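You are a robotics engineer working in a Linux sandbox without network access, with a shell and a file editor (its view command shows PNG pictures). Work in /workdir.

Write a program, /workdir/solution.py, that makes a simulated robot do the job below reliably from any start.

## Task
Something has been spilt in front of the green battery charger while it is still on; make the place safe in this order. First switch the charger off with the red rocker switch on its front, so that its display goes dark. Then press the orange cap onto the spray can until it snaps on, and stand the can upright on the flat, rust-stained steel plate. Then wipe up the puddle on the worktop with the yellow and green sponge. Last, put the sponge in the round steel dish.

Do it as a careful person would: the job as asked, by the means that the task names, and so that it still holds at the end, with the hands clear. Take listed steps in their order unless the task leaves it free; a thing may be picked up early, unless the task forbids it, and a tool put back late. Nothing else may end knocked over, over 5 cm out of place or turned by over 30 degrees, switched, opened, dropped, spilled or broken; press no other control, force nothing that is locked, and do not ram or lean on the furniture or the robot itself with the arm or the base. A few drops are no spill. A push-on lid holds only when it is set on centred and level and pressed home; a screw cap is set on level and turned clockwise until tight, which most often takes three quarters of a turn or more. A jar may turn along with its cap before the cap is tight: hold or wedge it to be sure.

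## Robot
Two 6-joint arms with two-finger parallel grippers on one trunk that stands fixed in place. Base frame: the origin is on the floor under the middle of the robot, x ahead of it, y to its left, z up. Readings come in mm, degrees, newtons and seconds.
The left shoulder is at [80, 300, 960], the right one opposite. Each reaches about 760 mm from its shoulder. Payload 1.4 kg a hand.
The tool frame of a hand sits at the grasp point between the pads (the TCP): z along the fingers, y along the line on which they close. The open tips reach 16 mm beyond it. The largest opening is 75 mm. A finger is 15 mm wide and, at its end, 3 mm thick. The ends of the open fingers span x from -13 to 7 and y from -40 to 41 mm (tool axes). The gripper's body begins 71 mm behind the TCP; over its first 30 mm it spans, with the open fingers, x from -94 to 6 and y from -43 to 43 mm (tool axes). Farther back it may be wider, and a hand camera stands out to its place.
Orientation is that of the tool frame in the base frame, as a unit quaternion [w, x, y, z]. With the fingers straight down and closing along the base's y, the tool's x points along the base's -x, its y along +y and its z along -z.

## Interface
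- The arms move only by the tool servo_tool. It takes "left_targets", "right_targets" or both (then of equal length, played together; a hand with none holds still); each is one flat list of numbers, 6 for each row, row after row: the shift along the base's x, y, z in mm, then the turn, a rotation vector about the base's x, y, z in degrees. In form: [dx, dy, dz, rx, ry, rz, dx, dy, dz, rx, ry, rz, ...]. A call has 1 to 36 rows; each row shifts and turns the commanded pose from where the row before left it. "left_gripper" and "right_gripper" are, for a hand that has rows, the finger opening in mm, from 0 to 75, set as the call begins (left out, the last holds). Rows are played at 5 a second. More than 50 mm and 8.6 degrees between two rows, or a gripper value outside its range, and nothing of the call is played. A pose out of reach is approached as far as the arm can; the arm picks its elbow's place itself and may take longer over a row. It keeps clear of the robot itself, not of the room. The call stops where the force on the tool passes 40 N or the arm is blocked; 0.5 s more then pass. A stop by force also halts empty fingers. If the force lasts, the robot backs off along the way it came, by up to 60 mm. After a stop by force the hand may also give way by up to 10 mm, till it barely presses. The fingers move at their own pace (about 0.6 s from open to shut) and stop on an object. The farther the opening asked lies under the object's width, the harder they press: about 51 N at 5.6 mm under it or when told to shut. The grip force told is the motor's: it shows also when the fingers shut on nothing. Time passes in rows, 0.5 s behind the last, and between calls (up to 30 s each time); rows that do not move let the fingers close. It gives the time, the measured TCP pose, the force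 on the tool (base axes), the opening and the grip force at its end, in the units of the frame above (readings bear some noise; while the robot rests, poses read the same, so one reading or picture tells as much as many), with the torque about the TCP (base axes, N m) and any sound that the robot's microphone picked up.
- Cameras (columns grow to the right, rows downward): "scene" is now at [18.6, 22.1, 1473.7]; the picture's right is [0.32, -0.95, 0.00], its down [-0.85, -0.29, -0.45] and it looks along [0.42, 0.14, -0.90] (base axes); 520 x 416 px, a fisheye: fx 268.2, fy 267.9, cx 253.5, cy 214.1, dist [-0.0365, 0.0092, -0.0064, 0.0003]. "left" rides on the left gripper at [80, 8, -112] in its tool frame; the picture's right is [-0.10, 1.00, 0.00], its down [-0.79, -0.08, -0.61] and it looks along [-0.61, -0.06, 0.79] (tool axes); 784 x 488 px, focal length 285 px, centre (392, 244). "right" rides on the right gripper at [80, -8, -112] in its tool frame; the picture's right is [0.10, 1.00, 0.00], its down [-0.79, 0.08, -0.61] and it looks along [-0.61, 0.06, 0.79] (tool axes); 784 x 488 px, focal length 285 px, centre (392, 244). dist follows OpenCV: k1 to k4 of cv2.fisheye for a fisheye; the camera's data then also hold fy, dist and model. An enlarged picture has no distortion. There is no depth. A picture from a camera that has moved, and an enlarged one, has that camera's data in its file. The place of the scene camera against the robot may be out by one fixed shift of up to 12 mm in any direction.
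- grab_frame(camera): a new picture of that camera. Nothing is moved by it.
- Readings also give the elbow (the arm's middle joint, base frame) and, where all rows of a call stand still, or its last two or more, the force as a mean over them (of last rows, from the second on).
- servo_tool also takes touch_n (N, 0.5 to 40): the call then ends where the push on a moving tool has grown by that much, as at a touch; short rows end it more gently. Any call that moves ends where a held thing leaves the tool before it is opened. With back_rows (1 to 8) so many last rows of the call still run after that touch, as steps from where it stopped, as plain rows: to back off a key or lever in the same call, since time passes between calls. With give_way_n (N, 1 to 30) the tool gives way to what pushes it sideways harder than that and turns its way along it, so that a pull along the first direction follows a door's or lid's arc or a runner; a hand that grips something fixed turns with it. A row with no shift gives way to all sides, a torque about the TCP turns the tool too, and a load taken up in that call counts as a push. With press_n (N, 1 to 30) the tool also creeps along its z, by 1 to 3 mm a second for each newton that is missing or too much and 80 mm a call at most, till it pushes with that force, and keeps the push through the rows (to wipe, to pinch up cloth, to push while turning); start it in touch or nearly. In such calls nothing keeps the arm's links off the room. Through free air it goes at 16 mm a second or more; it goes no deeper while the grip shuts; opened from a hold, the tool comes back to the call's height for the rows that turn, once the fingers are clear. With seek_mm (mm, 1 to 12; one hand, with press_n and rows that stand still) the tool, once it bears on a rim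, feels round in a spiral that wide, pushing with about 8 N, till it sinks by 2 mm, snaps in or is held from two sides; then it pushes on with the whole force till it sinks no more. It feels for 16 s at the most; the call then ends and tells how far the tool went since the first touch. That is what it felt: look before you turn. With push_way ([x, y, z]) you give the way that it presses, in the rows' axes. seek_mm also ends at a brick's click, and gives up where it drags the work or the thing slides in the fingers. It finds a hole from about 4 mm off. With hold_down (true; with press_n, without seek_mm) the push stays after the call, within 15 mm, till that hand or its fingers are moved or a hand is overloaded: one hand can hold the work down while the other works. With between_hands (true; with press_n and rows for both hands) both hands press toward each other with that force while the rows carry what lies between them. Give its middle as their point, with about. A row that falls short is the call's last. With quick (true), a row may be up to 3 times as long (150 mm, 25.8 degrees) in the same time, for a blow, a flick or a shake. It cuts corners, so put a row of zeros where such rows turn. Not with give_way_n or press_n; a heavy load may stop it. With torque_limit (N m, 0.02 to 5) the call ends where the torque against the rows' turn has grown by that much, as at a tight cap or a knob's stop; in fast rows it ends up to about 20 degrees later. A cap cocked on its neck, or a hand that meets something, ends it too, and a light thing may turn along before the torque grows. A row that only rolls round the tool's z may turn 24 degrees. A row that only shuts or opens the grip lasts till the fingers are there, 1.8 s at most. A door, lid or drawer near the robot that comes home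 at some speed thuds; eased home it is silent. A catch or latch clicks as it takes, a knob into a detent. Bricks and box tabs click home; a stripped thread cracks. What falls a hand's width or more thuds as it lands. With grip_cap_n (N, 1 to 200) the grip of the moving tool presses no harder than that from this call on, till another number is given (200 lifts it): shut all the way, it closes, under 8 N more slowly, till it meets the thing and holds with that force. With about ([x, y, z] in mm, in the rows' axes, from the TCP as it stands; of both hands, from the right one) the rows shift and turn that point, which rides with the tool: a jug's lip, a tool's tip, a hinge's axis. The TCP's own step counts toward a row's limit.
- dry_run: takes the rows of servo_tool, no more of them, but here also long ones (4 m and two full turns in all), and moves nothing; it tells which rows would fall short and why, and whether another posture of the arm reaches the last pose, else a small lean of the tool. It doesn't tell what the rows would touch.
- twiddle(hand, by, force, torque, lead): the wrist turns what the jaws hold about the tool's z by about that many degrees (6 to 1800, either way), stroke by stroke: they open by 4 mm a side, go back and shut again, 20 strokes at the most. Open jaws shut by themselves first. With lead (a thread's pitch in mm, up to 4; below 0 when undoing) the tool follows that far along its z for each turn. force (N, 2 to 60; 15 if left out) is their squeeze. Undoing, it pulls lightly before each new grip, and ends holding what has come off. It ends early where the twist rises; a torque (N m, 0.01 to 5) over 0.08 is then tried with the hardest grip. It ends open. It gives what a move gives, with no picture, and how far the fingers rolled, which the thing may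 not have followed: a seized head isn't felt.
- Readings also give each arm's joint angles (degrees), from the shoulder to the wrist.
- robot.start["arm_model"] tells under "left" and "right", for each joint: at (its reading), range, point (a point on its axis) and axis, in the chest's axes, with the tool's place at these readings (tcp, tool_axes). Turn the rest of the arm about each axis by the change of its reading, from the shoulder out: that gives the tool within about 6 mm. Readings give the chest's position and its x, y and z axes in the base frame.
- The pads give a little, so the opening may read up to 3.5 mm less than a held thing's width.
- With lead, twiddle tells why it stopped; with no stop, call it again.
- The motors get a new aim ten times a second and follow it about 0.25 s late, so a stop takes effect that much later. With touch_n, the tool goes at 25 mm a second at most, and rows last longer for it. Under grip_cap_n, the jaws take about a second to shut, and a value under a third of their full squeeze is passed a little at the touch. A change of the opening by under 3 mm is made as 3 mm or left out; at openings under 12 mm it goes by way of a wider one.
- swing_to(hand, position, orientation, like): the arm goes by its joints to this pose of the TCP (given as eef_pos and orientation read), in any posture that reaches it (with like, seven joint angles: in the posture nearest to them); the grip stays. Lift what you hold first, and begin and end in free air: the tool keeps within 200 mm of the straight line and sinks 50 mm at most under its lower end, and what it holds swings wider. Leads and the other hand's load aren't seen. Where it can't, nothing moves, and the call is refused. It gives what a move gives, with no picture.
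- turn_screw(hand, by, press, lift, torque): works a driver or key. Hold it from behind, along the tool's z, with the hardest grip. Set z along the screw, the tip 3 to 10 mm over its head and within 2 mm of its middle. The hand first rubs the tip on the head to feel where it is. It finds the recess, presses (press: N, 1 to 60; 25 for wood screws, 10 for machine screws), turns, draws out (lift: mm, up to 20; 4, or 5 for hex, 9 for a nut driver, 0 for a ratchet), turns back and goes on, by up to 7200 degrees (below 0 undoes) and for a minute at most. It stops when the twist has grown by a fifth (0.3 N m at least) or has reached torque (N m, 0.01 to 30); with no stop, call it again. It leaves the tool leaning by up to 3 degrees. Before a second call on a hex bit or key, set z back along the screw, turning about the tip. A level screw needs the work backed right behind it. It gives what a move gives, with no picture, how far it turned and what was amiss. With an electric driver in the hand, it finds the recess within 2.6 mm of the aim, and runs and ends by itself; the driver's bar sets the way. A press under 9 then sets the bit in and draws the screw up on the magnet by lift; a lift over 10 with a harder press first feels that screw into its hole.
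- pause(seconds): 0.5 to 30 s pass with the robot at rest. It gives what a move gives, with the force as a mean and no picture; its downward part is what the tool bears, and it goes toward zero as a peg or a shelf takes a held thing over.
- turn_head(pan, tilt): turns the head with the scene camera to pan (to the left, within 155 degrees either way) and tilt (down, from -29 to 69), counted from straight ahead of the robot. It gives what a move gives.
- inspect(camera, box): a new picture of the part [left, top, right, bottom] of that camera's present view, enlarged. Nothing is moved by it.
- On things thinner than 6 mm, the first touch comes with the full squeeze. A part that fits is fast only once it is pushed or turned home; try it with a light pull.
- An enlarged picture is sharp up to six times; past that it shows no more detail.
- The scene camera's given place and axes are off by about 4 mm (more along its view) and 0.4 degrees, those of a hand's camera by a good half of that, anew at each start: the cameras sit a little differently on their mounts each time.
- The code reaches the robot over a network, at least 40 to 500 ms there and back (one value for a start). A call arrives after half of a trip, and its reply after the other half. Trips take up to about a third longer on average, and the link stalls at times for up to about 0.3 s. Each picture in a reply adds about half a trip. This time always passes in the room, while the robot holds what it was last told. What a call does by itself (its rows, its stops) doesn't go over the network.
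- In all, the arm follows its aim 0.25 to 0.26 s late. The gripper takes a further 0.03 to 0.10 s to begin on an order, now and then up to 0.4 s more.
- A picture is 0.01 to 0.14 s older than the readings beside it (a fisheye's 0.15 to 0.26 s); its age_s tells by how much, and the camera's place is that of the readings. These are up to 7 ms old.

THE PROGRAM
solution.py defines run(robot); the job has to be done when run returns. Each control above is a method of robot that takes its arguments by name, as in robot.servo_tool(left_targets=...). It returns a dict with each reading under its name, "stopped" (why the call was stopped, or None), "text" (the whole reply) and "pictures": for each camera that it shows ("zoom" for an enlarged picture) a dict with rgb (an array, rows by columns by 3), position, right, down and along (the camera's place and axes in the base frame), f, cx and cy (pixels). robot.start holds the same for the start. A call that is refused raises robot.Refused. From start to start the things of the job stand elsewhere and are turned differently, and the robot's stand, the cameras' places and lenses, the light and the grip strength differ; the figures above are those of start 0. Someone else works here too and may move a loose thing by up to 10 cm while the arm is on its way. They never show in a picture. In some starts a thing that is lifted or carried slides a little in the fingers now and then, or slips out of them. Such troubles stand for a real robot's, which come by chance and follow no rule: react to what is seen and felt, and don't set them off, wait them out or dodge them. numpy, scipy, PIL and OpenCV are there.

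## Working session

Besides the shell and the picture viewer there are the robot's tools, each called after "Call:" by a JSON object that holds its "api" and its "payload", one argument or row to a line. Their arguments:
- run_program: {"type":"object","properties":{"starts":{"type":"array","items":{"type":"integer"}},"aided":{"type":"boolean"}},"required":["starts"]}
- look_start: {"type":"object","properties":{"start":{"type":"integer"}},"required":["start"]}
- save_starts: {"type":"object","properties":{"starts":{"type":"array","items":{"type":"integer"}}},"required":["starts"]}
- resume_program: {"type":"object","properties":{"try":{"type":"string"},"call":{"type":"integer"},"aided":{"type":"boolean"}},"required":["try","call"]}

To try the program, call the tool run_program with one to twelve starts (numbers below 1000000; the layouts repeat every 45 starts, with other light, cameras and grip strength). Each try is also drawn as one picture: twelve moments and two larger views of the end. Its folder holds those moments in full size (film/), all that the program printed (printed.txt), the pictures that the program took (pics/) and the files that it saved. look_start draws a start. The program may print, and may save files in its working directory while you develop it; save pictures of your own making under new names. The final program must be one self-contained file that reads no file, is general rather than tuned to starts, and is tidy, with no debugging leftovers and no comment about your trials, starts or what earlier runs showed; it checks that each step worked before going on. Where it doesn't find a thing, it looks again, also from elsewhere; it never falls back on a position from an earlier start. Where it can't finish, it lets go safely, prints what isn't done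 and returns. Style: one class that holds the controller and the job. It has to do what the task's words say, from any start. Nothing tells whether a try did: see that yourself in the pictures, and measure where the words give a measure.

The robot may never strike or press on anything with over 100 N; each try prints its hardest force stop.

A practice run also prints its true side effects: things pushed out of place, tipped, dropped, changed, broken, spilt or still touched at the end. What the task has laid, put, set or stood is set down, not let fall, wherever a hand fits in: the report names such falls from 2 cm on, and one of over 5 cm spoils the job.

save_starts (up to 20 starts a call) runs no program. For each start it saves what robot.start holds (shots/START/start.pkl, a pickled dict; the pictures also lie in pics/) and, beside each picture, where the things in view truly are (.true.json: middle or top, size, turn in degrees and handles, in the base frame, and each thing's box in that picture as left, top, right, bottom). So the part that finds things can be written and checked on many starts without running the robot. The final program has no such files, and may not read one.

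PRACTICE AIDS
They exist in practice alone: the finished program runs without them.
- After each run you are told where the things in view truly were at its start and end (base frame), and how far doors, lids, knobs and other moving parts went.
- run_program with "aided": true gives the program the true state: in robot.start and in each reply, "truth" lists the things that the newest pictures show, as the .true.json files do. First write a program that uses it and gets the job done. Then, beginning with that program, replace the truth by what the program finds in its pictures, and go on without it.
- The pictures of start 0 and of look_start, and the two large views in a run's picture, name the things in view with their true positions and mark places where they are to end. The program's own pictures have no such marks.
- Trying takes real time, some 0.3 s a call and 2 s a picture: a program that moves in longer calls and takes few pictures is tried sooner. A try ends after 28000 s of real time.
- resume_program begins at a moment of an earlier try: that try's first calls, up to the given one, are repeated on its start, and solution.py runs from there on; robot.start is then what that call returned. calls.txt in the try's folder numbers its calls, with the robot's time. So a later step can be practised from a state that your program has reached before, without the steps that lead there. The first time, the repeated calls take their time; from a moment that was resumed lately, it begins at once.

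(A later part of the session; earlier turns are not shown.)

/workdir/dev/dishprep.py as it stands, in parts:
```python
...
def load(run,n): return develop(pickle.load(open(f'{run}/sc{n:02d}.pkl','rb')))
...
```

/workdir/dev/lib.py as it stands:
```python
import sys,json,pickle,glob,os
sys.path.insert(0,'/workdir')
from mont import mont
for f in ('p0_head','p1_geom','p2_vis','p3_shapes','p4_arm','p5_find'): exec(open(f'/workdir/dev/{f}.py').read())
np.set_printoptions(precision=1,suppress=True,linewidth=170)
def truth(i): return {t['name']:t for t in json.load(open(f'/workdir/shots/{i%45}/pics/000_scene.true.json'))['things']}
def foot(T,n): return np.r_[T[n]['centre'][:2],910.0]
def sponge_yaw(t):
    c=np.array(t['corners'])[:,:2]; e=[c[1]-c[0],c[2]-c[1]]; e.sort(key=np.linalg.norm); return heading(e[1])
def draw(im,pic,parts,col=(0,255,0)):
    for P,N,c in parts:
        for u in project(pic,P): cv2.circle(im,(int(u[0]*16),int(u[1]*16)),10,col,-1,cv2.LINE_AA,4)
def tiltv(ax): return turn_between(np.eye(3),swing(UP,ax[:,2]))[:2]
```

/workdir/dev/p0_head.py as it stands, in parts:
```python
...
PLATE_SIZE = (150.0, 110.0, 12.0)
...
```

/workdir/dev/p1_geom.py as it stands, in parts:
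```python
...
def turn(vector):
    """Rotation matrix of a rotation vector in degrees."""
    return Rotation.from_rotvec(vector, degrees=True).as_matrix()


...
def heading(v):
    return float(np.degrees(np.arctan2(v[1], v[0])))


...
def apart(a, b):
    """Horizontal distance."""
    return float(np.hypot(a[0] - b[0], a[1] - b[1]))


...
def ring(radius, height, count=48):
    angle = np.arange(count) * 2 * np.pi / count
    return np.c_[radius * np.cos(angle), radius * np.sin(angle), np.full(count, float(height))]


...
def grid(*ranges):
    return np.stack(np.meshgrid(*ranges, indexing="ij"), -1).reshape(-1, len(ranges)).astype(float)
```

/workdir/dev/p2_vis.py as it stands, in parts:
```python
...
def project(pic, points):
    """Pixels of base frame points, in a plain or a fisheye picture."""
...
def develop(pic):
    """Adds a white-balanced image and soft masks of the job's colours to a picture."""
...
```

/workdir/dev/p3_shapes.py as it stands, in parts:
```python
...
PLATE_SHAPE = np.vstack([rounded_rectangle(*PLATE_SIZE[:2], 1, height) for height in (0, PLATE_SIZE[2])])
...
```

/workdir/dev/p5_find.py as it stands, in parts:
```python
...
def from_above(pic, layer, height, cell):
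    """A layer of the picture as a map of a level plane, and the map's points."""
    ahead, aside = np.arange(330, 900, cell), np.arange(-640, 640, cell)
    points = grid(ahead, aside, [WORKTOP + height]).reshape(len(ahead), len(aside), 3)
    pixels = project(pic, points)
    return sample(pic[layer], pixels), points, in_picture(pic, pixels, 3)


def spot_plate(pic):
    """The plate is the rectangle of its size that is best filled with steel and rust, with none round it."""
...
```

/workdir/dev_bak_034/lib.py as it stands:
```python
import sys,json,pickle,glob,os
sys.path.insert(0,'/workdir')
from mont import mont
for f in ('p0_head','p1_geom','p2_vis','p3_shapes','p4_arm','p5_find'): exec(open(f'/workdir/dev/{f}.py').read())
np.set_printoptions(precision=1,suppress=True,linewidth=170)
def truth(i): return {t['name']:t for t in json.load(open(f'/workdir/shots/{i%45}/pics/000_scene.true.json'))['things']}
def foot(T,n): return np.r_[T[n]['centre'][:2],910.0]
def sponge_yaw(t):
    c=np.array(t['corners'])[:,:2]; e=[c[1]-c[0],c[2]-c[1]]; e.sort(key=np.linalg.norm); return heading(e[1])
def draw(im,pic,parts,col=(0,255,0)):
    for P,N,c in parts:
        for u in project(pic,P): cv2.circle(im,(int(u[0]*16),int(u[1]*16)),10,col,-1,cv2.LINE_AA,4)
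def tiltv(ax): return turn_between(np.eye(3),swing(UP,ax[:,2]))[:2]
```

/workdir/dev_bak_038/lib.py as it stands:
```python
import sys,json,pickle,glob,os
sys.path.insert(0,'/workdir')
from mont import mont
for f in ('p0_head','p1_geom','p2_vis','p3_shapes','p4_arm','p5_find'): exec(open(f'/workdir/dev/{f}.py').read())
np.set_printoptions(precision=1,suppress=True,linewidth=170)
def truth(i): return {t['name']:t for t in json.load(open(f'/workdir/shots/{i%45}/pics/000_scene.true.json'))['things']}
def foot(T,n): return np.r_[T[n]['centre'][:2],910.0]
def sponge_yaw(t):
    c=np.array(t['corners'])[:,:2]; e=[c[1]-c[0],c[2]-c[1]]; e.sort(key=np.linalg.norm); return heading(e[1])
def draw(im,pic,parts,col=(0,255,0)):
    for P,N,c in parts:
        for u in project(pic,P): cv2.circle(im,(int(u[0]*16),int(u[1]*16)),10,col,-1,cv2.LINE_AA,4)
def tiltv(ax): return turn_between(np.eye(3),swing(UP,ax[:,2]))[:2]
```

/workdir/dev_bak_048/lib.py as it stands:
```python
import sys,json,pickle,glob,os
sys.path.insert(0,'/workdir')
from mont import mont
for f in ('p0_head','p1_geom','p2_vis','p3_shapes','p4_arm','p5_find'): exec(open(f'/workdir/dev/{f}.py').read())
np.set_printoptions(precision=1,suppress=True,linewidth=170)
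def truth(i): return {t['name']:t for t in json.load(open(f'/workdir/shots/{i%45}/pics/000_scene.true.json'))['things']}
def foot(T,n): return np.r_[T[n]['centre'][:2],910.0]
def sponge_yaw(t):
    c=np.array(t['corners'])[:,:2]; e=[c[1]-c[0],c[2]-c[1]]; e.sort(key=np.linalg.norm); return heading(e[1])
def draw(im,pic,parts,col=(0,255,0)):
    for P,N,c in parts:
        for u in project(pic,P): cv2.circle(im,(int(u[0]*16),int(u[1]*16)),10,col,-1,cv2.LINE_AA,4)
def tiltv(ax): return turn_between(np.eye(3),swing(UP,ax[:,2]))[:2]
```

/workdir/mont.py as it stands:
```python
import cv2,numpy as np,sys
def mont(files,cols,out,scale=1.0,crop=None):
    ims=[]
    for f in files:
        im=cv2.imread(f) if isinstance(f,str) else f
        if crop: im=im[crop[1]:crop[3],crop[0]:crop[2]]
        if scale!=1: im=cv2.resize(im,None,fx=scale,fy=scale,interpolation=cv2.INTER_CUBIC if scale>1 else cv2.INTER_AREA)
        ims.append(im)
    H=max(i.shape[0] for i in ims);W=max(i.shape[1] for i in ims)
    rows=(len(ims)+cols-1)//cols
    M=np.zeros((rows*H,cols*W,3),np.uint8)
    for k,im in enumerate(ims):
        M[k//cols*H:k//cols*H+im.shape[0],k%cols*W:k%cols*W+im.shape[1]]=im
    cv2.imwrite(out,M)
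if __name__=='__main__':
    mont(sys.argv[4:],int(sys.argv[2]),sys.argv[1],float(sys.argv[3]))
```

View /workdir/runs/051_start168/film.png

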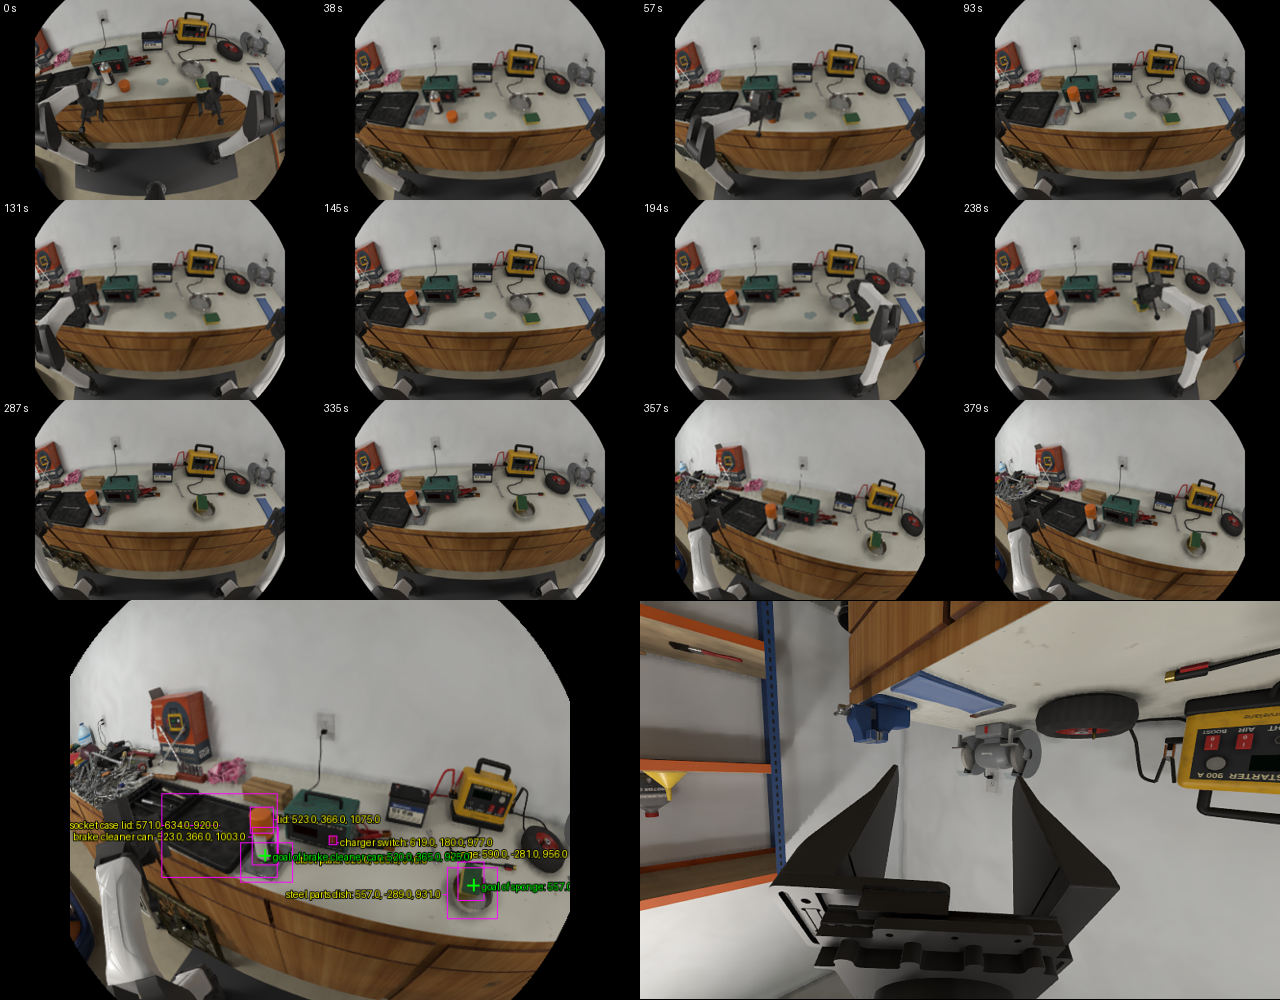

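```bash
cd /workdir && ls runs/051_start168/ | grep held; python3 - <<'E'
import pickle,glob,cv2,numpy as np
exec(open('dev/lib.py').read())
fs=sorted(glob.glob('runs/051_start168/held*.pkl'),key=lambda f:int(f.split('held')[1][:-4]))
ims=[]
for f in fs:
    pic,place,axes,things,c=pickle.load(open(f,'rb'))
    print(f,c,place,pic['rgb'].shape)
    im=pic['rgb'][...,::-1].copy()
    for ctr,col in (((609,-280),(0,0,255)),((557,-289),(0,255,0))):
        for u in project(pic,np.array([*ctr,910])+ring(74,42,60)): 
            if abs(u).max()<3000: cv2.circle(im,(int(u[0]),int(u[1])),2,col,-1)
    ims.append(cv2.resize(im[::-1,::-1],(640,480)))
cv2.imwrite('m1.png',np.vstack([np.hstack(ims[-4:-2]),np.hstack(ims[-2:])]))
E
awk '/STEP stand_can/{f=1} /STEP wipe/{f=0} f' runs/051_start171/log.txt | cut -c1-230
```

```text
held70.pkl
held74.pkl
held75.pkl
held76.pkl
held81.pkl
held85.pkl
runs/051_start168/held70.pkl wipe/hold_sponge_aside [ 543.8 -413.3  999. ] (488, 784, 3)
runs/051_start168/held74.pkl wipe/scrub [ 544.1 -158.9  928.8] (488, 784, 3)
runs/051_start168/held75.pkl wipe/scrub [ 576.1 -146.   934.7] (488, 784, 3)
runs/051_start168/held76.pkl wipe/hold_sponge_aside [ 546.5 -410.3  998.2] (488, 784, 3)
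runs/051_start168/held81.pkl stow_sponge/hold_sponge_aside [ 549.3 -411.1  999.8] (488, 784, 3)
runs/051_start168/held85.pkl wrapped/stow_sponge [ 607.  -280.9  959.6] (488, 784, 3)
STEP stand_can
SURVEY sc31 416.0 charger [702.5 232.1] -1; capped can [543.6 249.9] 0; plate [524.4 355.9] 0; sponge [467.7 -222.6] 157; dish [613.5 -287.5] 0;
t127 take_can/grip n5 [0. 0. 0.] > [240.1 520.5 1109.4] op75 g0
t130 take_can/travel n13 [206.5 -264.5 -84.3] > [440.3 257. 1029.1] op75 g0 SETTLE x1 w9 miss [ 3.7 1.7 -5.1 0.4 1.1 0.5] bias [3.4 1.4 7.5]
RECHECK sc32 sight/recheck plate: unseen;
fit33_cappedcan take_can/sight d [0.9 -1.1 -2.7] rot [-0.1 0.5 -1.] share 0.96 shift [ 4.7 -6.8 -12.5] skew [ 0.8 3.9 -0. ]
t134 stand_can/take_can n6 [48.9 -4. -2.3] > [490.3 254.9 1027.6] op75 g0
t135 stand_can/take_can n4 [0.9 -0.2 -3.9] > [492.3 254.7 1023.6] op75 g0 SETTLE x2 w3 miss [-0.4 -0.2 0.4 -0.2 -0.1 -0. ] bias [4.8 1. 4.3]
RECHECK sc34 sight/recheck plate: unseen;
fit35_cappedcan take_can/sight d [2.6 -0. 0.6] rot [-0. 0.1 0.5] share 0.92 shift [ 2.1 -6.8 -13.2] skew [ 0.9 3.9 -0. ]
t139 stand_can/take_can n8 [53.9 -4.9 -0.3] > [545.3 249.3 1024.7] op75 g0 SETTLE x1 w2.2 miss [-1.6 0.6 -0.7 -0.1 0.2 0. ] bias [4.8 1. 4.3]
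t141 take_up/grip n5 [0. 0. 0.] > [545.8 249.8 1025.1] op65 g51
t142 stand_can/take_can n2 [7.6 -0.9 16.7] > [545.8 249.4 1026.1] op65 g51
t145 stand_can/take_can n6 [-2.4 0.4 29.] > [542.5 250.1 1044.3] op65 g51
t146 stand_can/take_can n3 [4.1 -0. 13.6] > [546.1 248.8 1051.8] op65 g51 SETTLE x2 w5 miss [-0.3 1.  0.3 0.2 -0.4 0.2] bias [ 7.7 0.7 11.3]
RECHECK sc36 stand_can/recheck plate: 0mm 0.70;
fit37_cappedcan stand_can/carry_can d [-0.7 -0.6 1.4] rot [0. 0. -0.2] share 0.69
t149 stand_can/carry_can n4 [-7.3 28.1 -7.] > [543.1 277. 1046.9] op65 g51
t150 stand_can/carry_can n2 [-2.5 -1.6 4.7] > [541.6 275.8 1053.3] op65 g51 SETTLE x2 w5 miss [-1.1 0. -1.2 0.1 0.1 0. ] bias [ 5.4 -0.3 16. ]
fit38_cappedcan stand_can/carry_can d [-1.2 -0.7 1.3] rot [0. 0. 0.1] share 0.70
t152 stand_can/carry_can n4 [-3.9 28.5 -0.1] > [535.4 302.4 1052.4] op65 g51 SETTLE x1 w5 miss [ 1.1 0.9 -0.3 0.1 0.1 0.1] bias [ 5.4 -0.3 16. ]
fit39_cappedcan stand_can/carry_can d [-1.1 -1.1 1.3] rot [-0. 0. -0.1] share 0.68
t155 stand_can/carry_can n4 [-6.2 26.6 -1.] > [529.3 327.8 1051.1] op65 g51 SETTLE x1 w5 miss [ 1.7 2.1 1.  0.3 -0.3 0.1] bias [ 5.4 -0.3 16. ]
fit40_cappedcan stand_can/carry_can d [-0.9 -0.7 1.1] rot [-0. 0. 0.1] share 0.71
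t157 stand_can/carry_can n4 [-3.8 25.3 0.8] > [525.6 353.1 1052.8] op65 g52 SETTLE x1 w5 miss [ 1.  2.1 -0.7 0.5 0.  0.1] bias [ 5.4 -0.3 16. ]
fit41_cappedcan stand_can/carry_can d [4.4 1.1 2.1] rot [-0. 0. 0.3] share 0.64
RECHECK sc42 stand_can/recheck plate: 6mm 0.52;
fit43_cappedcan stand_can/carry_can d [5.9 1.6 2.5] rot [-0. 0. 0.2] share 0.70
t160 stand_can/set_down n4 [0.7 1.3 -7.6] > [524.3 353.1 1047.9] op65 g51
t162 stand_can/set_down n5 [2.8 3.4 -3.5] > [526.1 355.7 1049.] op65 g51 SETTLE x2 w3.5 miss [ 0.5 0.5 -1.9 0.3 0. -0.1] bias [ 7.4 2.5 15.2]
t168 set_down/press n26 [-5.7 -1.2 -24.7] > [526.2 357.2 1037.6] op65 g51
t170 release/grip n5 [0. 0. 0.] > [526.4 356.7 1037.9] op75 g0
t173 set_down/release n8 [-97.3 -13. 1.1] > [433.8 344.4 1048.8] op75 g0
t176 park/travel n10 [-189.1 176.1 74.5] > [242.8 524.4 1121.2] op75 g0
t177 park/travel n2 [-3.6 -5.6 -11.5] > [241.5 519.7 1111.4] op75 g0 SETTLE x2 w9 miss [-1.5 0.3 -1.4 0.1 0.4 -0. ] bias [ 4.9 -1.5 5.1]
SURVEY sc52 416.0 charger [697.1 229.5] -0; capped can [532.8 355.1] -0; sponge [468.3 -225.] 157; dish [613.5 -289.] 0; plate [433.7 348.7] 90;
TROUBLE stand_can RuntimeError('the can is not on the plate')
STEP regroup
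t193 regroup/grip n5 [0. 0. 0.] > [240.2 517.8 1110.4] op75 g0
t195 regroup/grip n5 [0. 0. 0.] > [239.7 -521.8 1113.2] op75 g0
STEP stand_can
SURVEY sc61 416.0 sponge [468.6 -224.9] 157; charger [697. 229.4] -0; capped can [532.9 355.2] -0; dish [615. -289.] 0; plate [433.4 349.2] 90;
t211 take_can/grip n5 [0. 0. 0.] > [238.2 524.5 1123.] op75 g0
t215 take_can/travel n11 [199.2 -180.6 -97.] > [433.9 345.6 1021.3] op75 g0 SETTLE x1 w9 miss [-0.6 0.9 2.7 -0.5 -0.5 -0.2] bias [ 4.9 -1.5 5.1]
RECHECK sc62 sight/recheck plate: unseen;
fit63_cappedcan take_can/sight d [-13.1 2.1 27.5] rot [-0. -0.4 0.2] share 0.72 shift [ 12.8 -2.1 -26.8] skew [0. 0.4 0. ]
t218 stand_can/take_can n6 [35.3 8.5 28.] > [482.5 349. 1026.3] op75 g0
t220 stand_can/take_can n5 [-1.1 1.3 -1.9] > [481.8 349.1 1024.1] op75 g0 SETTLE x2 w3 miss [-0.7 1.6 -0.1 -0.1 -0.1 0. ] bias [3.7 0. 3.1]
RECHECK sc64 sight/recheck plate: unseen;
fit65_cappedcan take_can/sight d [1.3 2.2 -0.8] rot [0. -0. 0.1] share 0.87 shift [ 11.5 -4.3 -25.9] skew [ 0.  0.5 -0. ]
t224 stand_can/take_can n7 [52.7 6.8 -1.7] > [533.1 354.4 1023.7] op75 g0 SETTLE x1 w2.2 miss [-0.2 0.8 0.3 0.1 0.3 -0.2] bias [3.7 0. 3.1]
t226 take_up/grip n5 [0. 0. 0.] > [534. 355.1 1024.3] op65 g51
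t227 stand_can/take_can n2 [6.7 0.6 14.9] > [534.6 353.5 1024.9] op65 g51
t229 stand_can/take_can n6 [-2.6 0.4 24.6] > [529.7 353.3 1041.2] op65 g51
t230 stand_can/take_can n3 [5.6 1.9 13.7] > [534.9 354.9 1049.] op65 g51 SETTLE x2 w5 miss [-0.9 0.2 2.3 -0. -0.2 0.1] bias [ 7.5 1.6 12.2]
RECHECK sc66 stand_can/recheck plate: unseen;
fit67_cappedcan stand_can/carry_can d [6.3 0.8 -0.6] rot [0. -0. 0.2] share 0.71
t233 stand_can/carry_can n4 [-31. -1.9 -2.6] > [509.3 355.8 1050.8] op65 g51 SETTLE x1 w5 miss [-2.9 -2.  0.5 -0.3 -0.1 -0. ] bias [ 7.5 1.6 12.2]
fit68_cappedcan stand_can/carry_can d [5.7 1. -1.2] rot [-0. -0. 0.2] share 0.73
t236 stand_can/carry_can n4 [-26.9 0.9 -2.7] > [481.8 356.3 1049.] op65 g51 SETTLE x1 w5 miss [-0.5 -2.6 2.3 -0.1 -0.6 -0.1] bias [ 7.5 1.6 12.2]
fit69_cappedcan stand_can/carry_can d [6.7 1. -1.1] rot [0. -0. 0.1] share 0.73
t238 stand_can/carry_can n4 [-28.9 -1.6 -1.5] > [454.1 353.6 1049.5] op65 g51 SETTLE x1 w5 miss [-1.1 -1.5 1.8 0. -0.5 -0.2] bias [ 7.5 1.6 12.2]
fit70_cappedcan stand_can/carry_can d [6.9 1.7 -1.2] rot [0. -0. 0.2] share 0.72
t240 stand_can/carry_can n3 [-18.3 -4. -0.4] > [434.6 350.8 1050.] op65 g51 SETTLE x1 w5 miss [-0.1 -1.7 1.3 0.  0. -0.4] bias [ 7.5 1.6 12.2]
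fit71_cappedcan stand_can/carry_can d [6. 0.9 -0.9] rot [-0. -0. 0.3] share 0.71
RECHECK sc72 stand_can/recheck plate: 91mm 0.56; MOVED plate
fit73_cappedcan stand_can/carry_can d [6.6 1.2 -1.] rot [0. -0. 0.3] share 0.75
t243 stand_can/carry_can n4 [34. 5.2 5.2] > [462.4 354.5 1049.6] op65 g51 SETTLE x1 w5 miss [ 0. -0.4 1.7 -0. -0.2 -0.1] bias [ 7.5 1.6 12.2]
fit74_cappedcan stand_can/carry_can d [6.3 1.1 -1.] rot [-0. -0. 0.2] share 0.67
t246 stand_can/carry_can n4 [27.6 2.8 0.3] > [489. 356.8 1049.4] op65 g51 SETTLE x1 w5 miss [ 0.9 0.9 1.9 -0.1 -0.2 -0.3] bias [ 7.5 1.6 12.2]
fit75_cappedcan stand_can/carry_can d [6.5 1.3 -1.2] rot [0. -0. 0.2] share 0.72
t248 stand_can/carry_can n4 [26.4 2.8 0.3] > [517.6 359.8 1050.3] op65 g51 SETTLE x1 w5 miss [-1.1 0.7 1.  0.  0.1 0.1] bias [ 7.5 1.6 12.2]
fit76_cappedcan stand_can/carry_can d [5.7 1.3 -1.3] rot [-0. -0. 0.2] share 0.73
t250 stand_can/carry_can n2 [6.9 1.4 -2.] > [525.2 362. 1049.8] op65 g51 SETTLE x1 w5 miss [-0.1 -0.4 1.5 0.1 -0. -0.1] bias [ 7.5 1.6 12.2]
fit77_cappedcan stand_can/carry_can d [5.9 1.5 -1.3] rot [0. -0. 0.2] share 0.71
t252 stand_can/set_down n4 [-1.2 -0.3 -6.3] > [525.3 361.7 1046.6] op65 g51 SETTLE x1 w3.5 miss [-0.2 -0.1 -0.3 0.1 -0.3 0. ] bias [ 7.5 1.6 12.2]
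t258 set_down/press n26 [-5.4 -0.7 -23.3] > [519.9 360. 1025.9] op65 g51
t260 release/grip n5 [0. 0. 0.] > [524.5 360.5 1030.8] op75 g0
t262 set_down/release n8 [-97.8 -14.2 -7.9] > [433.5 346.7 1038.] op75 g0
t265 park/travel n10 [-187.2 173.1 81.5] > [243.9 521. 1117.7] op75 g0 SETTLE x1 w9 miss [-3.9 -1. -7.7 0.6 1.9 0.2] bias [ 7.5 1.6 12.2]
SURVEY sc80 416.0 sponge [467.8 -222.6] 157; charger [700.4 230.3] 0; capped can [512.2 359.1] 0; plate [528.1 359.4] 1; dish [613.5 -287.5] 0;
```

View /workdir/m1.png

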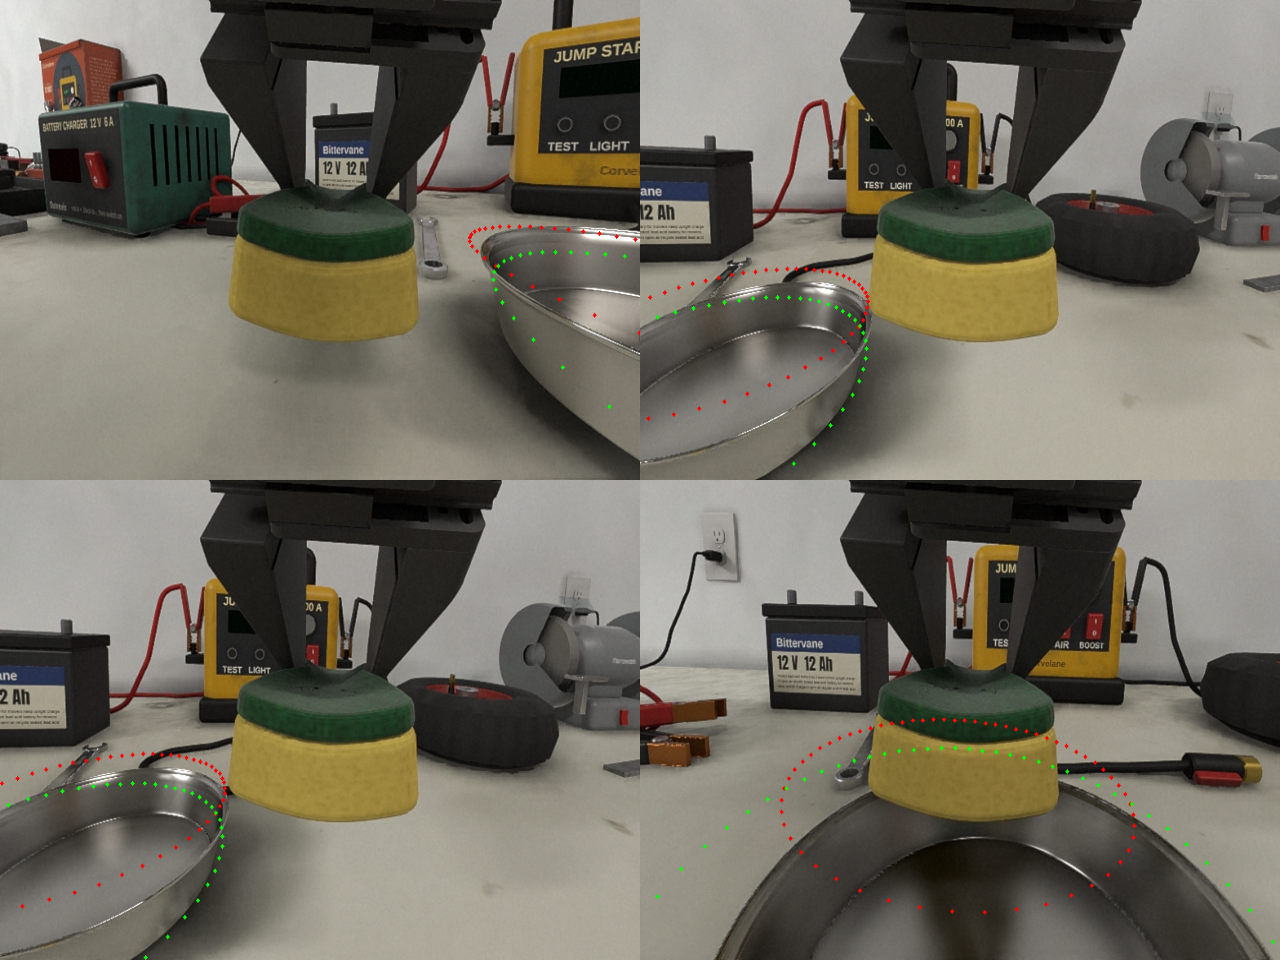

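```bash
cd /workdir && python3 - <<'E'
import pickle,glob,cv2,numpy as np
exec(open('dev/lib.py').read())
ims=[]
for k in (44,45,47,48,50,51):
    pic=develop(pickle.load(open(f'runs/051_start171/sc{k}.pkl','rb')))
    s=spot_plate(pic)
    print(k,pic['rgb'].shape,None if s is None else (s[0],heading(s[1][:,0]),s[2]))
    im=pic['rgb'][...,::-1].copy()
    if s:
        for u in project(pic,s[0]+PLATE_SHAPE@s[1].T): cv2.circle(im,(int(u[0]),int(u[1])),2,(0,255,0),-1)
    m=cv2.cvtColor(np.uint8(pic['plate']*255),cv2.COLOR_GRAY2BGR); m[...,2]=np.maximum(m[...,2],0); m[...,0]=np.uint8(m[...,0]*(1-pic['rust']))
    ims.append(np.vstack([cv2.resize(im,(420,380)),cv2.resize(m,(420,380))]))
cv2.imwrite('m1.png',np.vstack([np.hstack(ims[:3]),np.hstack(ims[3:])]))
E
```

```text
44 (520, 520, 3) None
45 (520, 520, 3) None
47 (520, 520, 3) None
48 (520, 520, 3) None
50 (520, 520, 3) None
51 (520, 520, 3) (array([433.7, 348.7, 910. ]), 89.71301918325717, np.float64(0.39301656592768514))
```

View /workdir/m1.png

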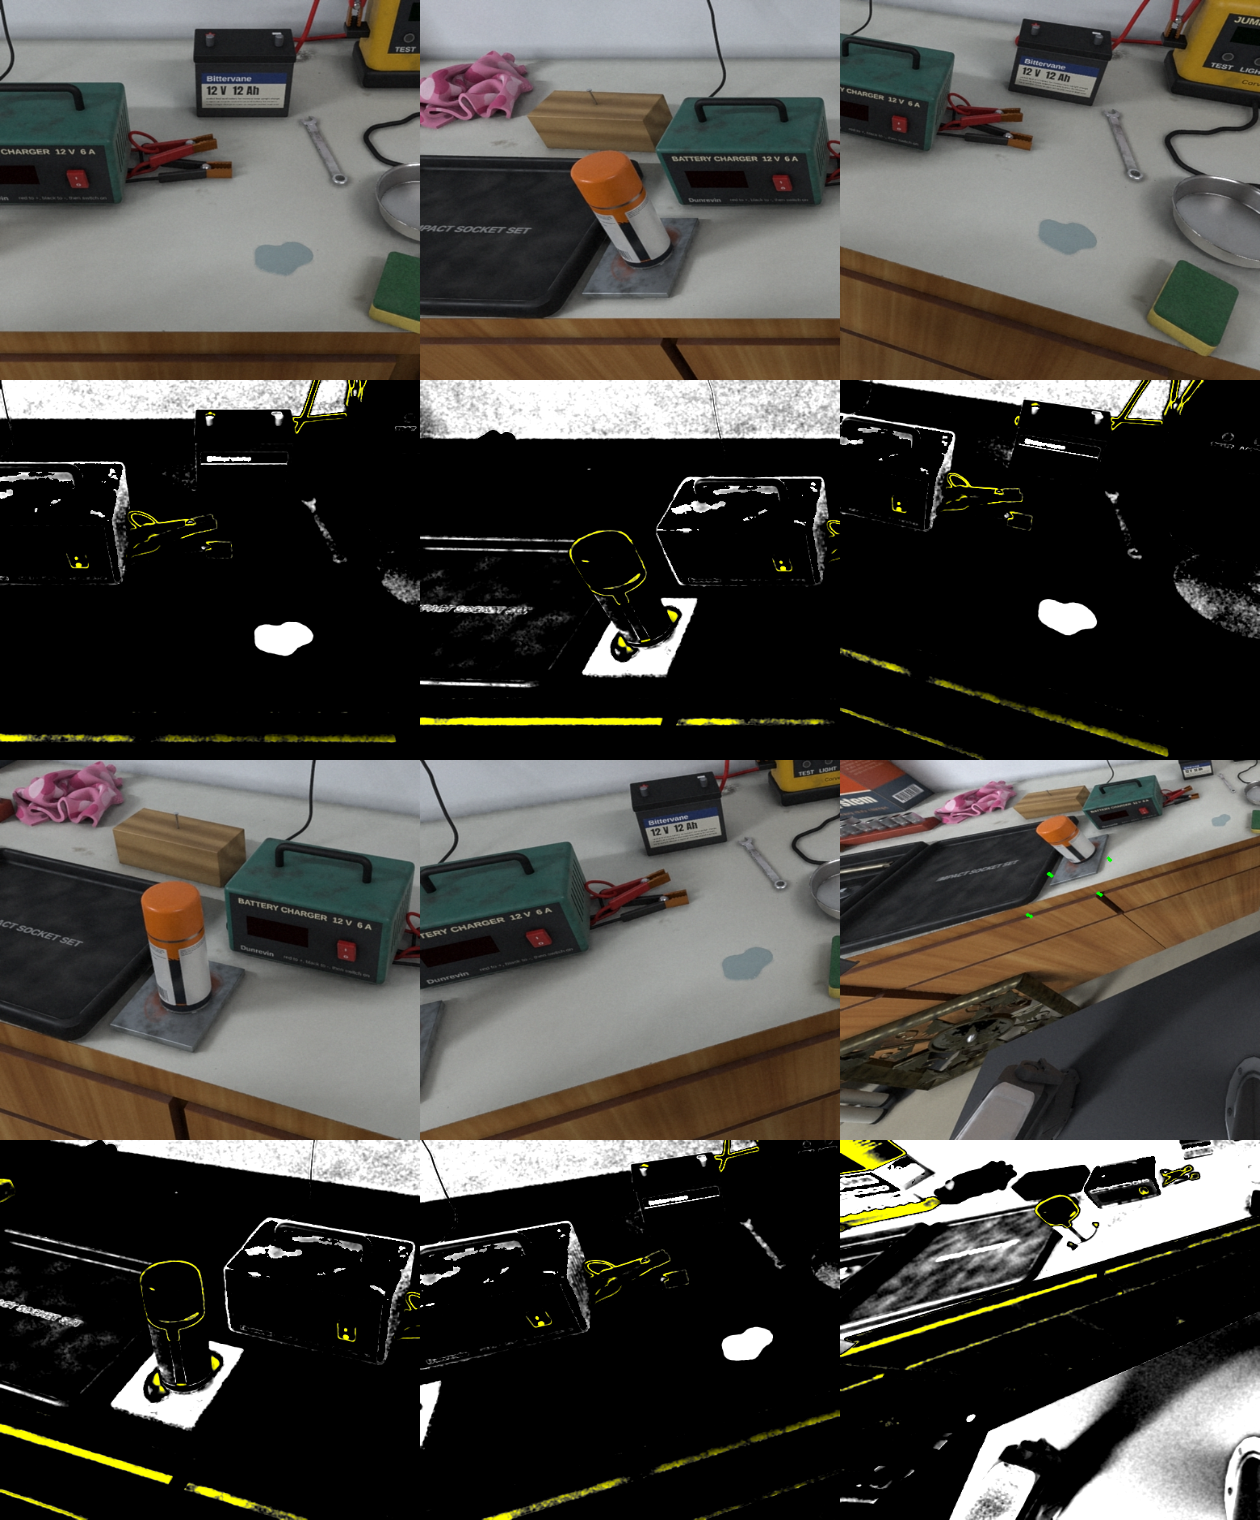

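```bash
cd /workdir && cat dev/dishset.py; cat dev/lib.py; ls runs/051_start171 | grep -v -E "^(sc|fit|held)"; nproc; ls -d runs/0{44,45,50,51}_* | wc -l; ls -d runs/* | cut -d_ -f1 | uniq -c | tail -25
```

```text
exec(open('dev/lib.py').read())
# scene pictures with the dish's place as the run's own frame has it
S=[]
for run in sorted(glob.glob('runs/0[345][0-9]_start*')):
    if int(run[5:8]) not in (33,34,36,37,38,44,45,50): continue
    st=int(run.split('start')[1]); T=truth(st); L=open(run+'/log.txt').read().split('\n')
    V=[]; step=None
    for l in L:
        if l.startswith('STEP'): step=l.split()[1]
        if l.startswith('SURVEY'):
            th={m[0].strip():np.array([float(m[1]),float(m[2]),910]) for m in re.findall(r'([a-z ]+) \[\s*(-?[\d.]+)\s+(-?[\d.]+)\s*\]',l)}
            V.append((int(l.split()[1][2:]),step,th))
    D=np.array([v[2]['dish'] for v in V if 'dish' in v[2]]); med=np.median(D,0)
    off=V[0][2]['sponge']-foot(T,'sponge') if 'sponge' in V[0][2] else np.zeros(3)
    ref=foot(T,'steel parts dish')+off
    far=[(v[0],v[1],(v[2]['dish']-ref)[:2].round().tolist()) for v in V if 'dish' in v[2] and apart(v[2]['dish'],ref)>7]
    if far: print(run,far[:1],len(far),'of',len(V),far[-1])
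    if any(apart(d,ref)>35 for d in D): continue
    seen=set()
    for k,(n,step,th) in enumerate(V):
        tag='end' if k==len(V)-1 else 'held' if step in('wipe','stow_sponge') and 'sponge' not in th else 'free'
        if tag not in seen: seen.add(tag); S.append((run,n,tag,ref))
pickle.dump(S,open('dev/dishset.pkl','wb')); print(len(S))
import sys,json,pickle,glob,os
sys.path.insert(0,'/workdir')
from mont import mont
for f in ('p0_head','p1_geom','p2_vis','p3_shapes','p4_arm','p5_find'): exec(open(f'/workdir/dev/{f}.py').read())
np.set_printoptions(precision=1,suppress=True,linewidth=170)
def truth(i): return {t['name']:t for t in json.load(open(f'/workdir/shots/{i%45}/pics/000_scene.true.json'))['things']}
def foot(T,n): return np.r_[T[n]['centre'][:2],910.0]
def sponge_yaw(t):
    c=np.array(t['corners'])[:,:2]; e=[c[1]-c[0],c[2]-c[1]]; e.sort(key=np.linalg.norm); return heading(e[1])
def draw(im,pic,parts,col=(0,255,0)):
    for P,N,c in parts:
        for u in project(pic,P): cv2.circle(im,(int(u[0]*16),int(u[1]*16)),10,col,-1,cv2.LINE_AA,4)
def tiltv(ax): return turn_between(np.eye(3),swing(UP,ax[:,2]))[:2]
calls.txt
film
film.png
log.txt
pics
printed.txt
solution.py
2
48
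      8 runs/022
      1 runs/023
      3 runs/024
      1 runs/025
      8 runs/026
      1 runs/027
     12 runs/028
      1 runs/029
      1 runs/030
     12 runs/031
     12 runs/032
     12 runs/033
     12 runs/034
      6 runs/035
     12 runs/036
      8 runs/037
     12 runs/038
     12 runs/044
     12 runs/045
      1 runs/046
      1 runs/047
     10 runs/048
     12 runs/049
     12 runs/050
     12 runs/051
```

```bash
cd /workdir && python3 - <<'E'
import pickle,glob,cv2,numpy as np
exec(open('dev/lib.py').read())
for k in (45,48,29,30):
    pic=develop(pickle.load(open(f'runs/051_start171/sc{k}.pkl','rb')))
    metal, points, _ = from_above(pic, "plate", PLATE_SIZE[2], 3.0)
    rust = cv2.morphologyEx(from_above(pic, "rust", PLATE_SIZE[2], 3.0)[0], cv2.MORPH_OPEN, np.ones((3, 3)))
    stained = np.minimum(cv2.blur(rust, (33, 33)) / 0.04, 1)
    cells, guesses = 3 * grid(np.arange(-37, 38), np.arange(-37, 38), [0]), []
    for yaw in range(-90, 90, 6):
        beyond = np.max(np.abs(cells @ turn([0, 0, yaw]))[:, :2] - np.array(PLATE_SIZE[:2]) / 2, 1).reshape(75, 75)
        border, margin = (beyond < 0) & (beyond > -25), (beyond > 3) & (beyond < 18)
        raw=cv2.filter2D(metal, -1, np.float32(border / border.sum() - margin / margin.sum()))
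        votes = stained * raw
        best = np.unravel_index(np.argmax(votes), votes.shape)
        rb=np.unravel_index(np.argmax(raw), votes.shape)
        guesses.append((float(votes[best]), yaw, points[best],raw[rb],points[rb],stained[rb]))
    print(k,max(guesses,key=lambda g:g[0])[:3],max(guesses,key=lambda g:g[3])[3:])
E
```

```text
45 (0.2711092233657837, 6, array([423., 350., 922.])) (np.float32(0.6660286), array([522., 356., 922.]), np.float32(0.36298138))
48 (0.2798350155353546, 0, array([426., 359., 922.])) (np.float32(0.6653643), array([525., 359., 922.]), np.float32(0.3302607))
29 (0.1286058872938156, -90, array([330., 155., 922.])) (np.float32(0.21655497), array([ 495., -127.,  922.]), np.float32(0.0))
30 (0.8538722395896912, 0, array([522., 356., 922.])) (np.float32(0.85387224), array([522., 356., 922.]), np.float32(1.0))
```

```bash
cd /workdir && python3 - <<'E'
import pickle,glob,cv2,numpy as np,re
exec(open('dev/lib.py').read())
fs=[]
for st in (162,163,165,170,171,173):
    L=open(f'runs/051_start{st}/log.txt').read().split('\n')
    f=[l.split()[0] for l in L if 'stand_can/carry_can d' in l]
    fs+= [f'runs/051_start{st}/{f[0]}.jpg',f'runs/051_start{st}/{f[-1]}.jpg']
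mont('m1.png',4,0.55,fs) if False else None
ims=[cv2.resize(cv2.imread(f),(400,330)) for f in fs]
cv2.imwrite('m1.png',np.vstack([np.hstack(ims[i:i+4]) for i in (0,4,8)]))
E
```

```text
(no output)
```

View /workdir/m1.png

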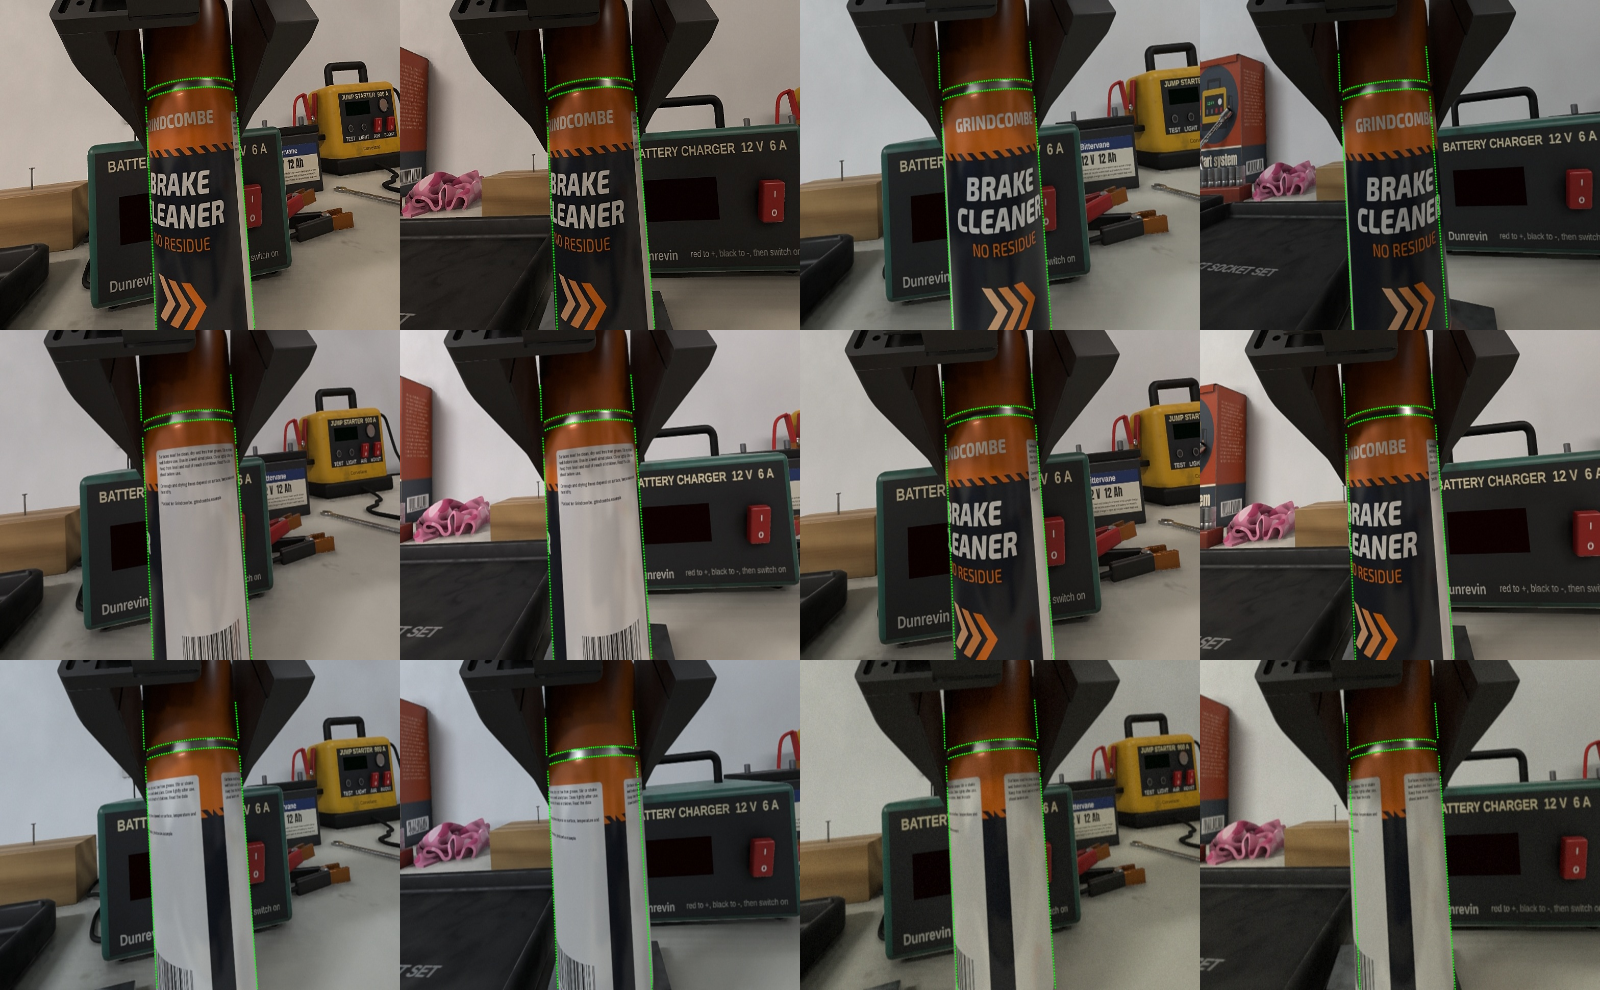

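```bash
cd /workdir && cp -r dev dev_bak_051 && cat > dev/plateset.py <<'E'
exec(open('dev/lib.py').read())
S=[]
for run in sorted(glob.glob('runs/0[345][0-9]_start*')):
    if int(run[5:8]) not in (36,37,38,44,45,50,51): continue
    L=open(run+'/log.txt').read().split('\n'); step=None; V=[]; P=[]
    for l in L:
        if l.startswith('STEP'): step=l.split()[1]
        if l.startswith('SURVEY'):
            th={m[0].strip():np.array([float(m[1]),float(m[2]),910]) for m in re.findall(r'([a-z ]+) \[\s*(-?[\d.]+)\s+(-?[\d.]+)\s*\]',l)}
            if 'plate' in th: P.append(th['plate'])
            n=int(l.split()[1][2:]); on='capped can' in th and len(P) and apart(th['capped can'],P[0])<45
            V.append((n-1,'on' if on else 'free'))
        if l.startswith('RECHECK') and 'plate' in l: V.append((int(l.split()[1][2:]),'carry' if 'stand_can' in l else 'arm'))
    ref=np.median(P,0); st=int(run.split('start')[1])
    if max(apart(p,ref) for p in P)>15: print(run,[p[:2].round().tolist() for p in P])
    cnt={}
    for n,tag in V:
        cnt[tag]=cnt.get(tag,0)+1
        if tag in('free','on') and cnt[tag]>1: continue
        if os.path.exists(f'{run}/sc{n:02d}.pkl'): S.append((run,n,tag,ref))
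pickle.dump(S,open('dev/plateset.pkl','wb')); print(len(S))
E
python3 dev/plateset.py
cat > dev/an52.py <<'E'
exec(open('dev/lib.py').read())
from multiprocessing import Pool
cv2.setNumThreads(1)
S=pickle.load(open('dev/plateset.pkl','rb'))
def one(s):
    run,n,tag,ref=s; pic=develop(pickle.load(open(f'{run}/sc{n:02d}.pkl','rb')))
    r=spot_plate(pic)
    return (run,n,tag,None if r is None else apart(r[0],ref),0 if r is None else r[2])
with Pool(2) as p: R=p.map(one,S,8)
for tag in ('free','on','arm','carry'):
    Q=[r for r in R if r[2]==tag]; ok=[r for r in Q if r[3] is not None and r[3]<12]
    print(tag,len(Q),'ok',len(ok),'score pct',np.percentile([r[4] for r in ok],[0,5,25,50])*100,'miss',sum(r[3] is None for r in Q))
    print('   wrong',[(r[0][5:],r[1],round(r[3]),round(float(r[4]),2)) for r in Q if r[3] is not None and r[3]>=12])
    if tag in('free','on'): print('   missed',[(r[0][5:],r[1]) for r in Q if r[3] is None])
pickle.dump(R,open('/tmp/R.pkl','wb'))
E
time python3 dev/an52.py
```

```text
numpy/_core/fromnumeric.py:3860: RuntimeWarning: Mean of empty slice.
  return _methods._mean(a, axis=axis, dtype=dtype,
numpy/_core/_methods.py:144: RuntimeWarning: invalid value encountered in scalar divide
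  ret = ret.dtype.type(ret / rcount)
Traceback (most recent call last):
  File "/workdir/dev/plateset.py", line 15, in <module>
    if max(apart(p,ref) for p in P)>15: print(run,[p[:2].round().tolist() for p in P])
       ~~~^^^^^^^^^^^^^^^^^^^^^^^^^
ValueError: max() iterable argument is empty
Traceback (most recent call last):
  File "/workdir/dev/an52.py", line 4, in <module>
    S=pickle.load(open('dev/plateset.pkl','rb'))
                  ~~~~^^^^^^^^^^^^^^^^^^^^^^^^^
FileNotFoundError: [Errno 2] No such file or directory: 'dev/plateset.pkl'

real	0m0.259s
user	0m0.419s
sys	0m0.040s
```

```bash
cd /workdir && sed -i '1a import re' dev/plateset.py && sed -i 's/^    ref=np.median(P,0)/    if not P: print(run,"none"); continue\n    ref=np.median(P,0)/' dev/plateset.py && python3 dev/plateset.py && time python3 dev/an52.py
```

```text
runs/038_start127 none
runs/051_start171 [[524.0, 356.0], [524.0, 356.0], [524.0, 356.0], [524.0, 356.0], [434.0, 349.0], [433.0, 349.0], [528.0, 359.0], [528.0, 359.0], [528.0, 359.0], [524.0, 362.0], [528.0, 359.0], [524.0, 362.0], [528.0, 359.0]]
896
free 79 ok 79 score pct [43.2 64.4 71.8 76.6] miss 0
   wrong []
   missed []
on 78 ok 77 score pct [35.1 49.3 57.1 62.9] miss 0
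   wrong [('051_start171', 51, 91, 0.39)]
   missed []
arm 579 ok 238 score pct [35.  36.4 43.1 52.2] miss 325
   wrong [('036_start118', 15, 28, 0.42), ('037_start29', 26, 28, 0.4), ('037_start40', 20, 28, 0.45), ('038_start131', 34, 13, 0.38), ('044_start2073', 15, 28, 0.45), ('044_start2073', 21, 29, 0.45), ('045_start138', 15, 33, 0.45), ('045_start138', 21, 33, 0.47), ('045_start143', 15, 27, 0.42), ('050_start150', 15, 29, 0.42), ('050_start152', 17, 76, 0.36), ('051_start162', 15, 29, 0.49), ('051_start162', 21, 30, 0.45), ('051_start163', 15, 28, 0.41), ('051_start172', 15, 28, 0.38), ('051_start172', 34, 13, 0.48)]
carry 160 ok 155 score pct [36.3 45.4 56.8 65.5] miss 5
   wrong []
real	1m27.679s
user	2m47.861s
sys	0m4.131s
```

```bash
cd /workdir && cat > dev/an53.py <<'E'
exec(open('dev/lib.py').read())
S={(s[0][5:],s[1]):s for s in pickle.load(open('dev/plateset.pkl','rb'))}
R=pickle.load(open('/tmp/R.pkl','rb'))
W=[r for r in R if r[3] is not None and r[3]>=12][:8:2]+[r for r in R if r[3] is None and r[2]=='carry'][:4]+sorted([r for r in R if r[3] is not None and r[2]=='on'],key=lambda r:r[4])[:4]
ims=[]
for r in W:
    run,n,tag,ref=S[(r[0][5:],r[1])]; pic=develop(pickle.load(open(f'{run}/sc{n:02d}.pkl','rb'))); s=spot_plate(pic)
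    im=pic['rgb'][...,::-1].copy()
    if s:
        for u in project(pic,s[0]+PLATE_SHAPE@s[1].T): cv2.circle(im,(int(u[0]),int(u[1])),2,(0,255,0),-1)
    m=cv2.cvtColor(np.uint8(pic['plate']*255),cv2.COLOR_GRAY2BGR); m[...,0]=np.uint8(m[...,0]*(1-pic['rust']))
    c=project(pic,ref).astype(int); c=np.clip(c,130,390); cut=lambda a:a[c[1]-130:c[1]+130,c[0]-130:c[0]+130]
    ims.append(np.hstack([cut(im),cut(m)])); print(r)
cv2.imwrite('m1.png',np.vstack([np.hstack(ims[i:i+3]) for i in range(0,12,3)]))
E
python3 dev/an53.py
```

```text
('runs/036_start118', 15, 'arm', 27.80913971280333, np.float64(0.4181183088982523))
('runs/037_start40', 20, 'arm', 28.317766366717052, np.float64(0.448251838267666))
('runs/044_start2073', 15, 'arm', 28.146902661788722, np.float64(0.45332031504491743))
('runs/045_start138', 15, 'arm', 32.692287017555984, np.float64(0.45230880133411133))
('runs/038_start133', 36, 'carry', None, 0)
('runs/050_start159', 44, 'carry', None, 0)
('runs/051_start171', 66, 'carry', None, 0)
('runs/051_start172', 42, 'carry', None, 0)
('runs/051_start173', 46, 'on', 0.05053559815274737, np.float64(0.3509834729582886))
('runs/051_start171', 51, 'on', 91.26824339081723, np.float64(0.39301656592768514))
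('runs/036_start121', 47, 'on', 0.05385918895681536, np.float64(0.4347165748879716))
('runs/036_start125', 46, 'on', 0.04800749548646902, np.float64(0.4673718709111865))
```

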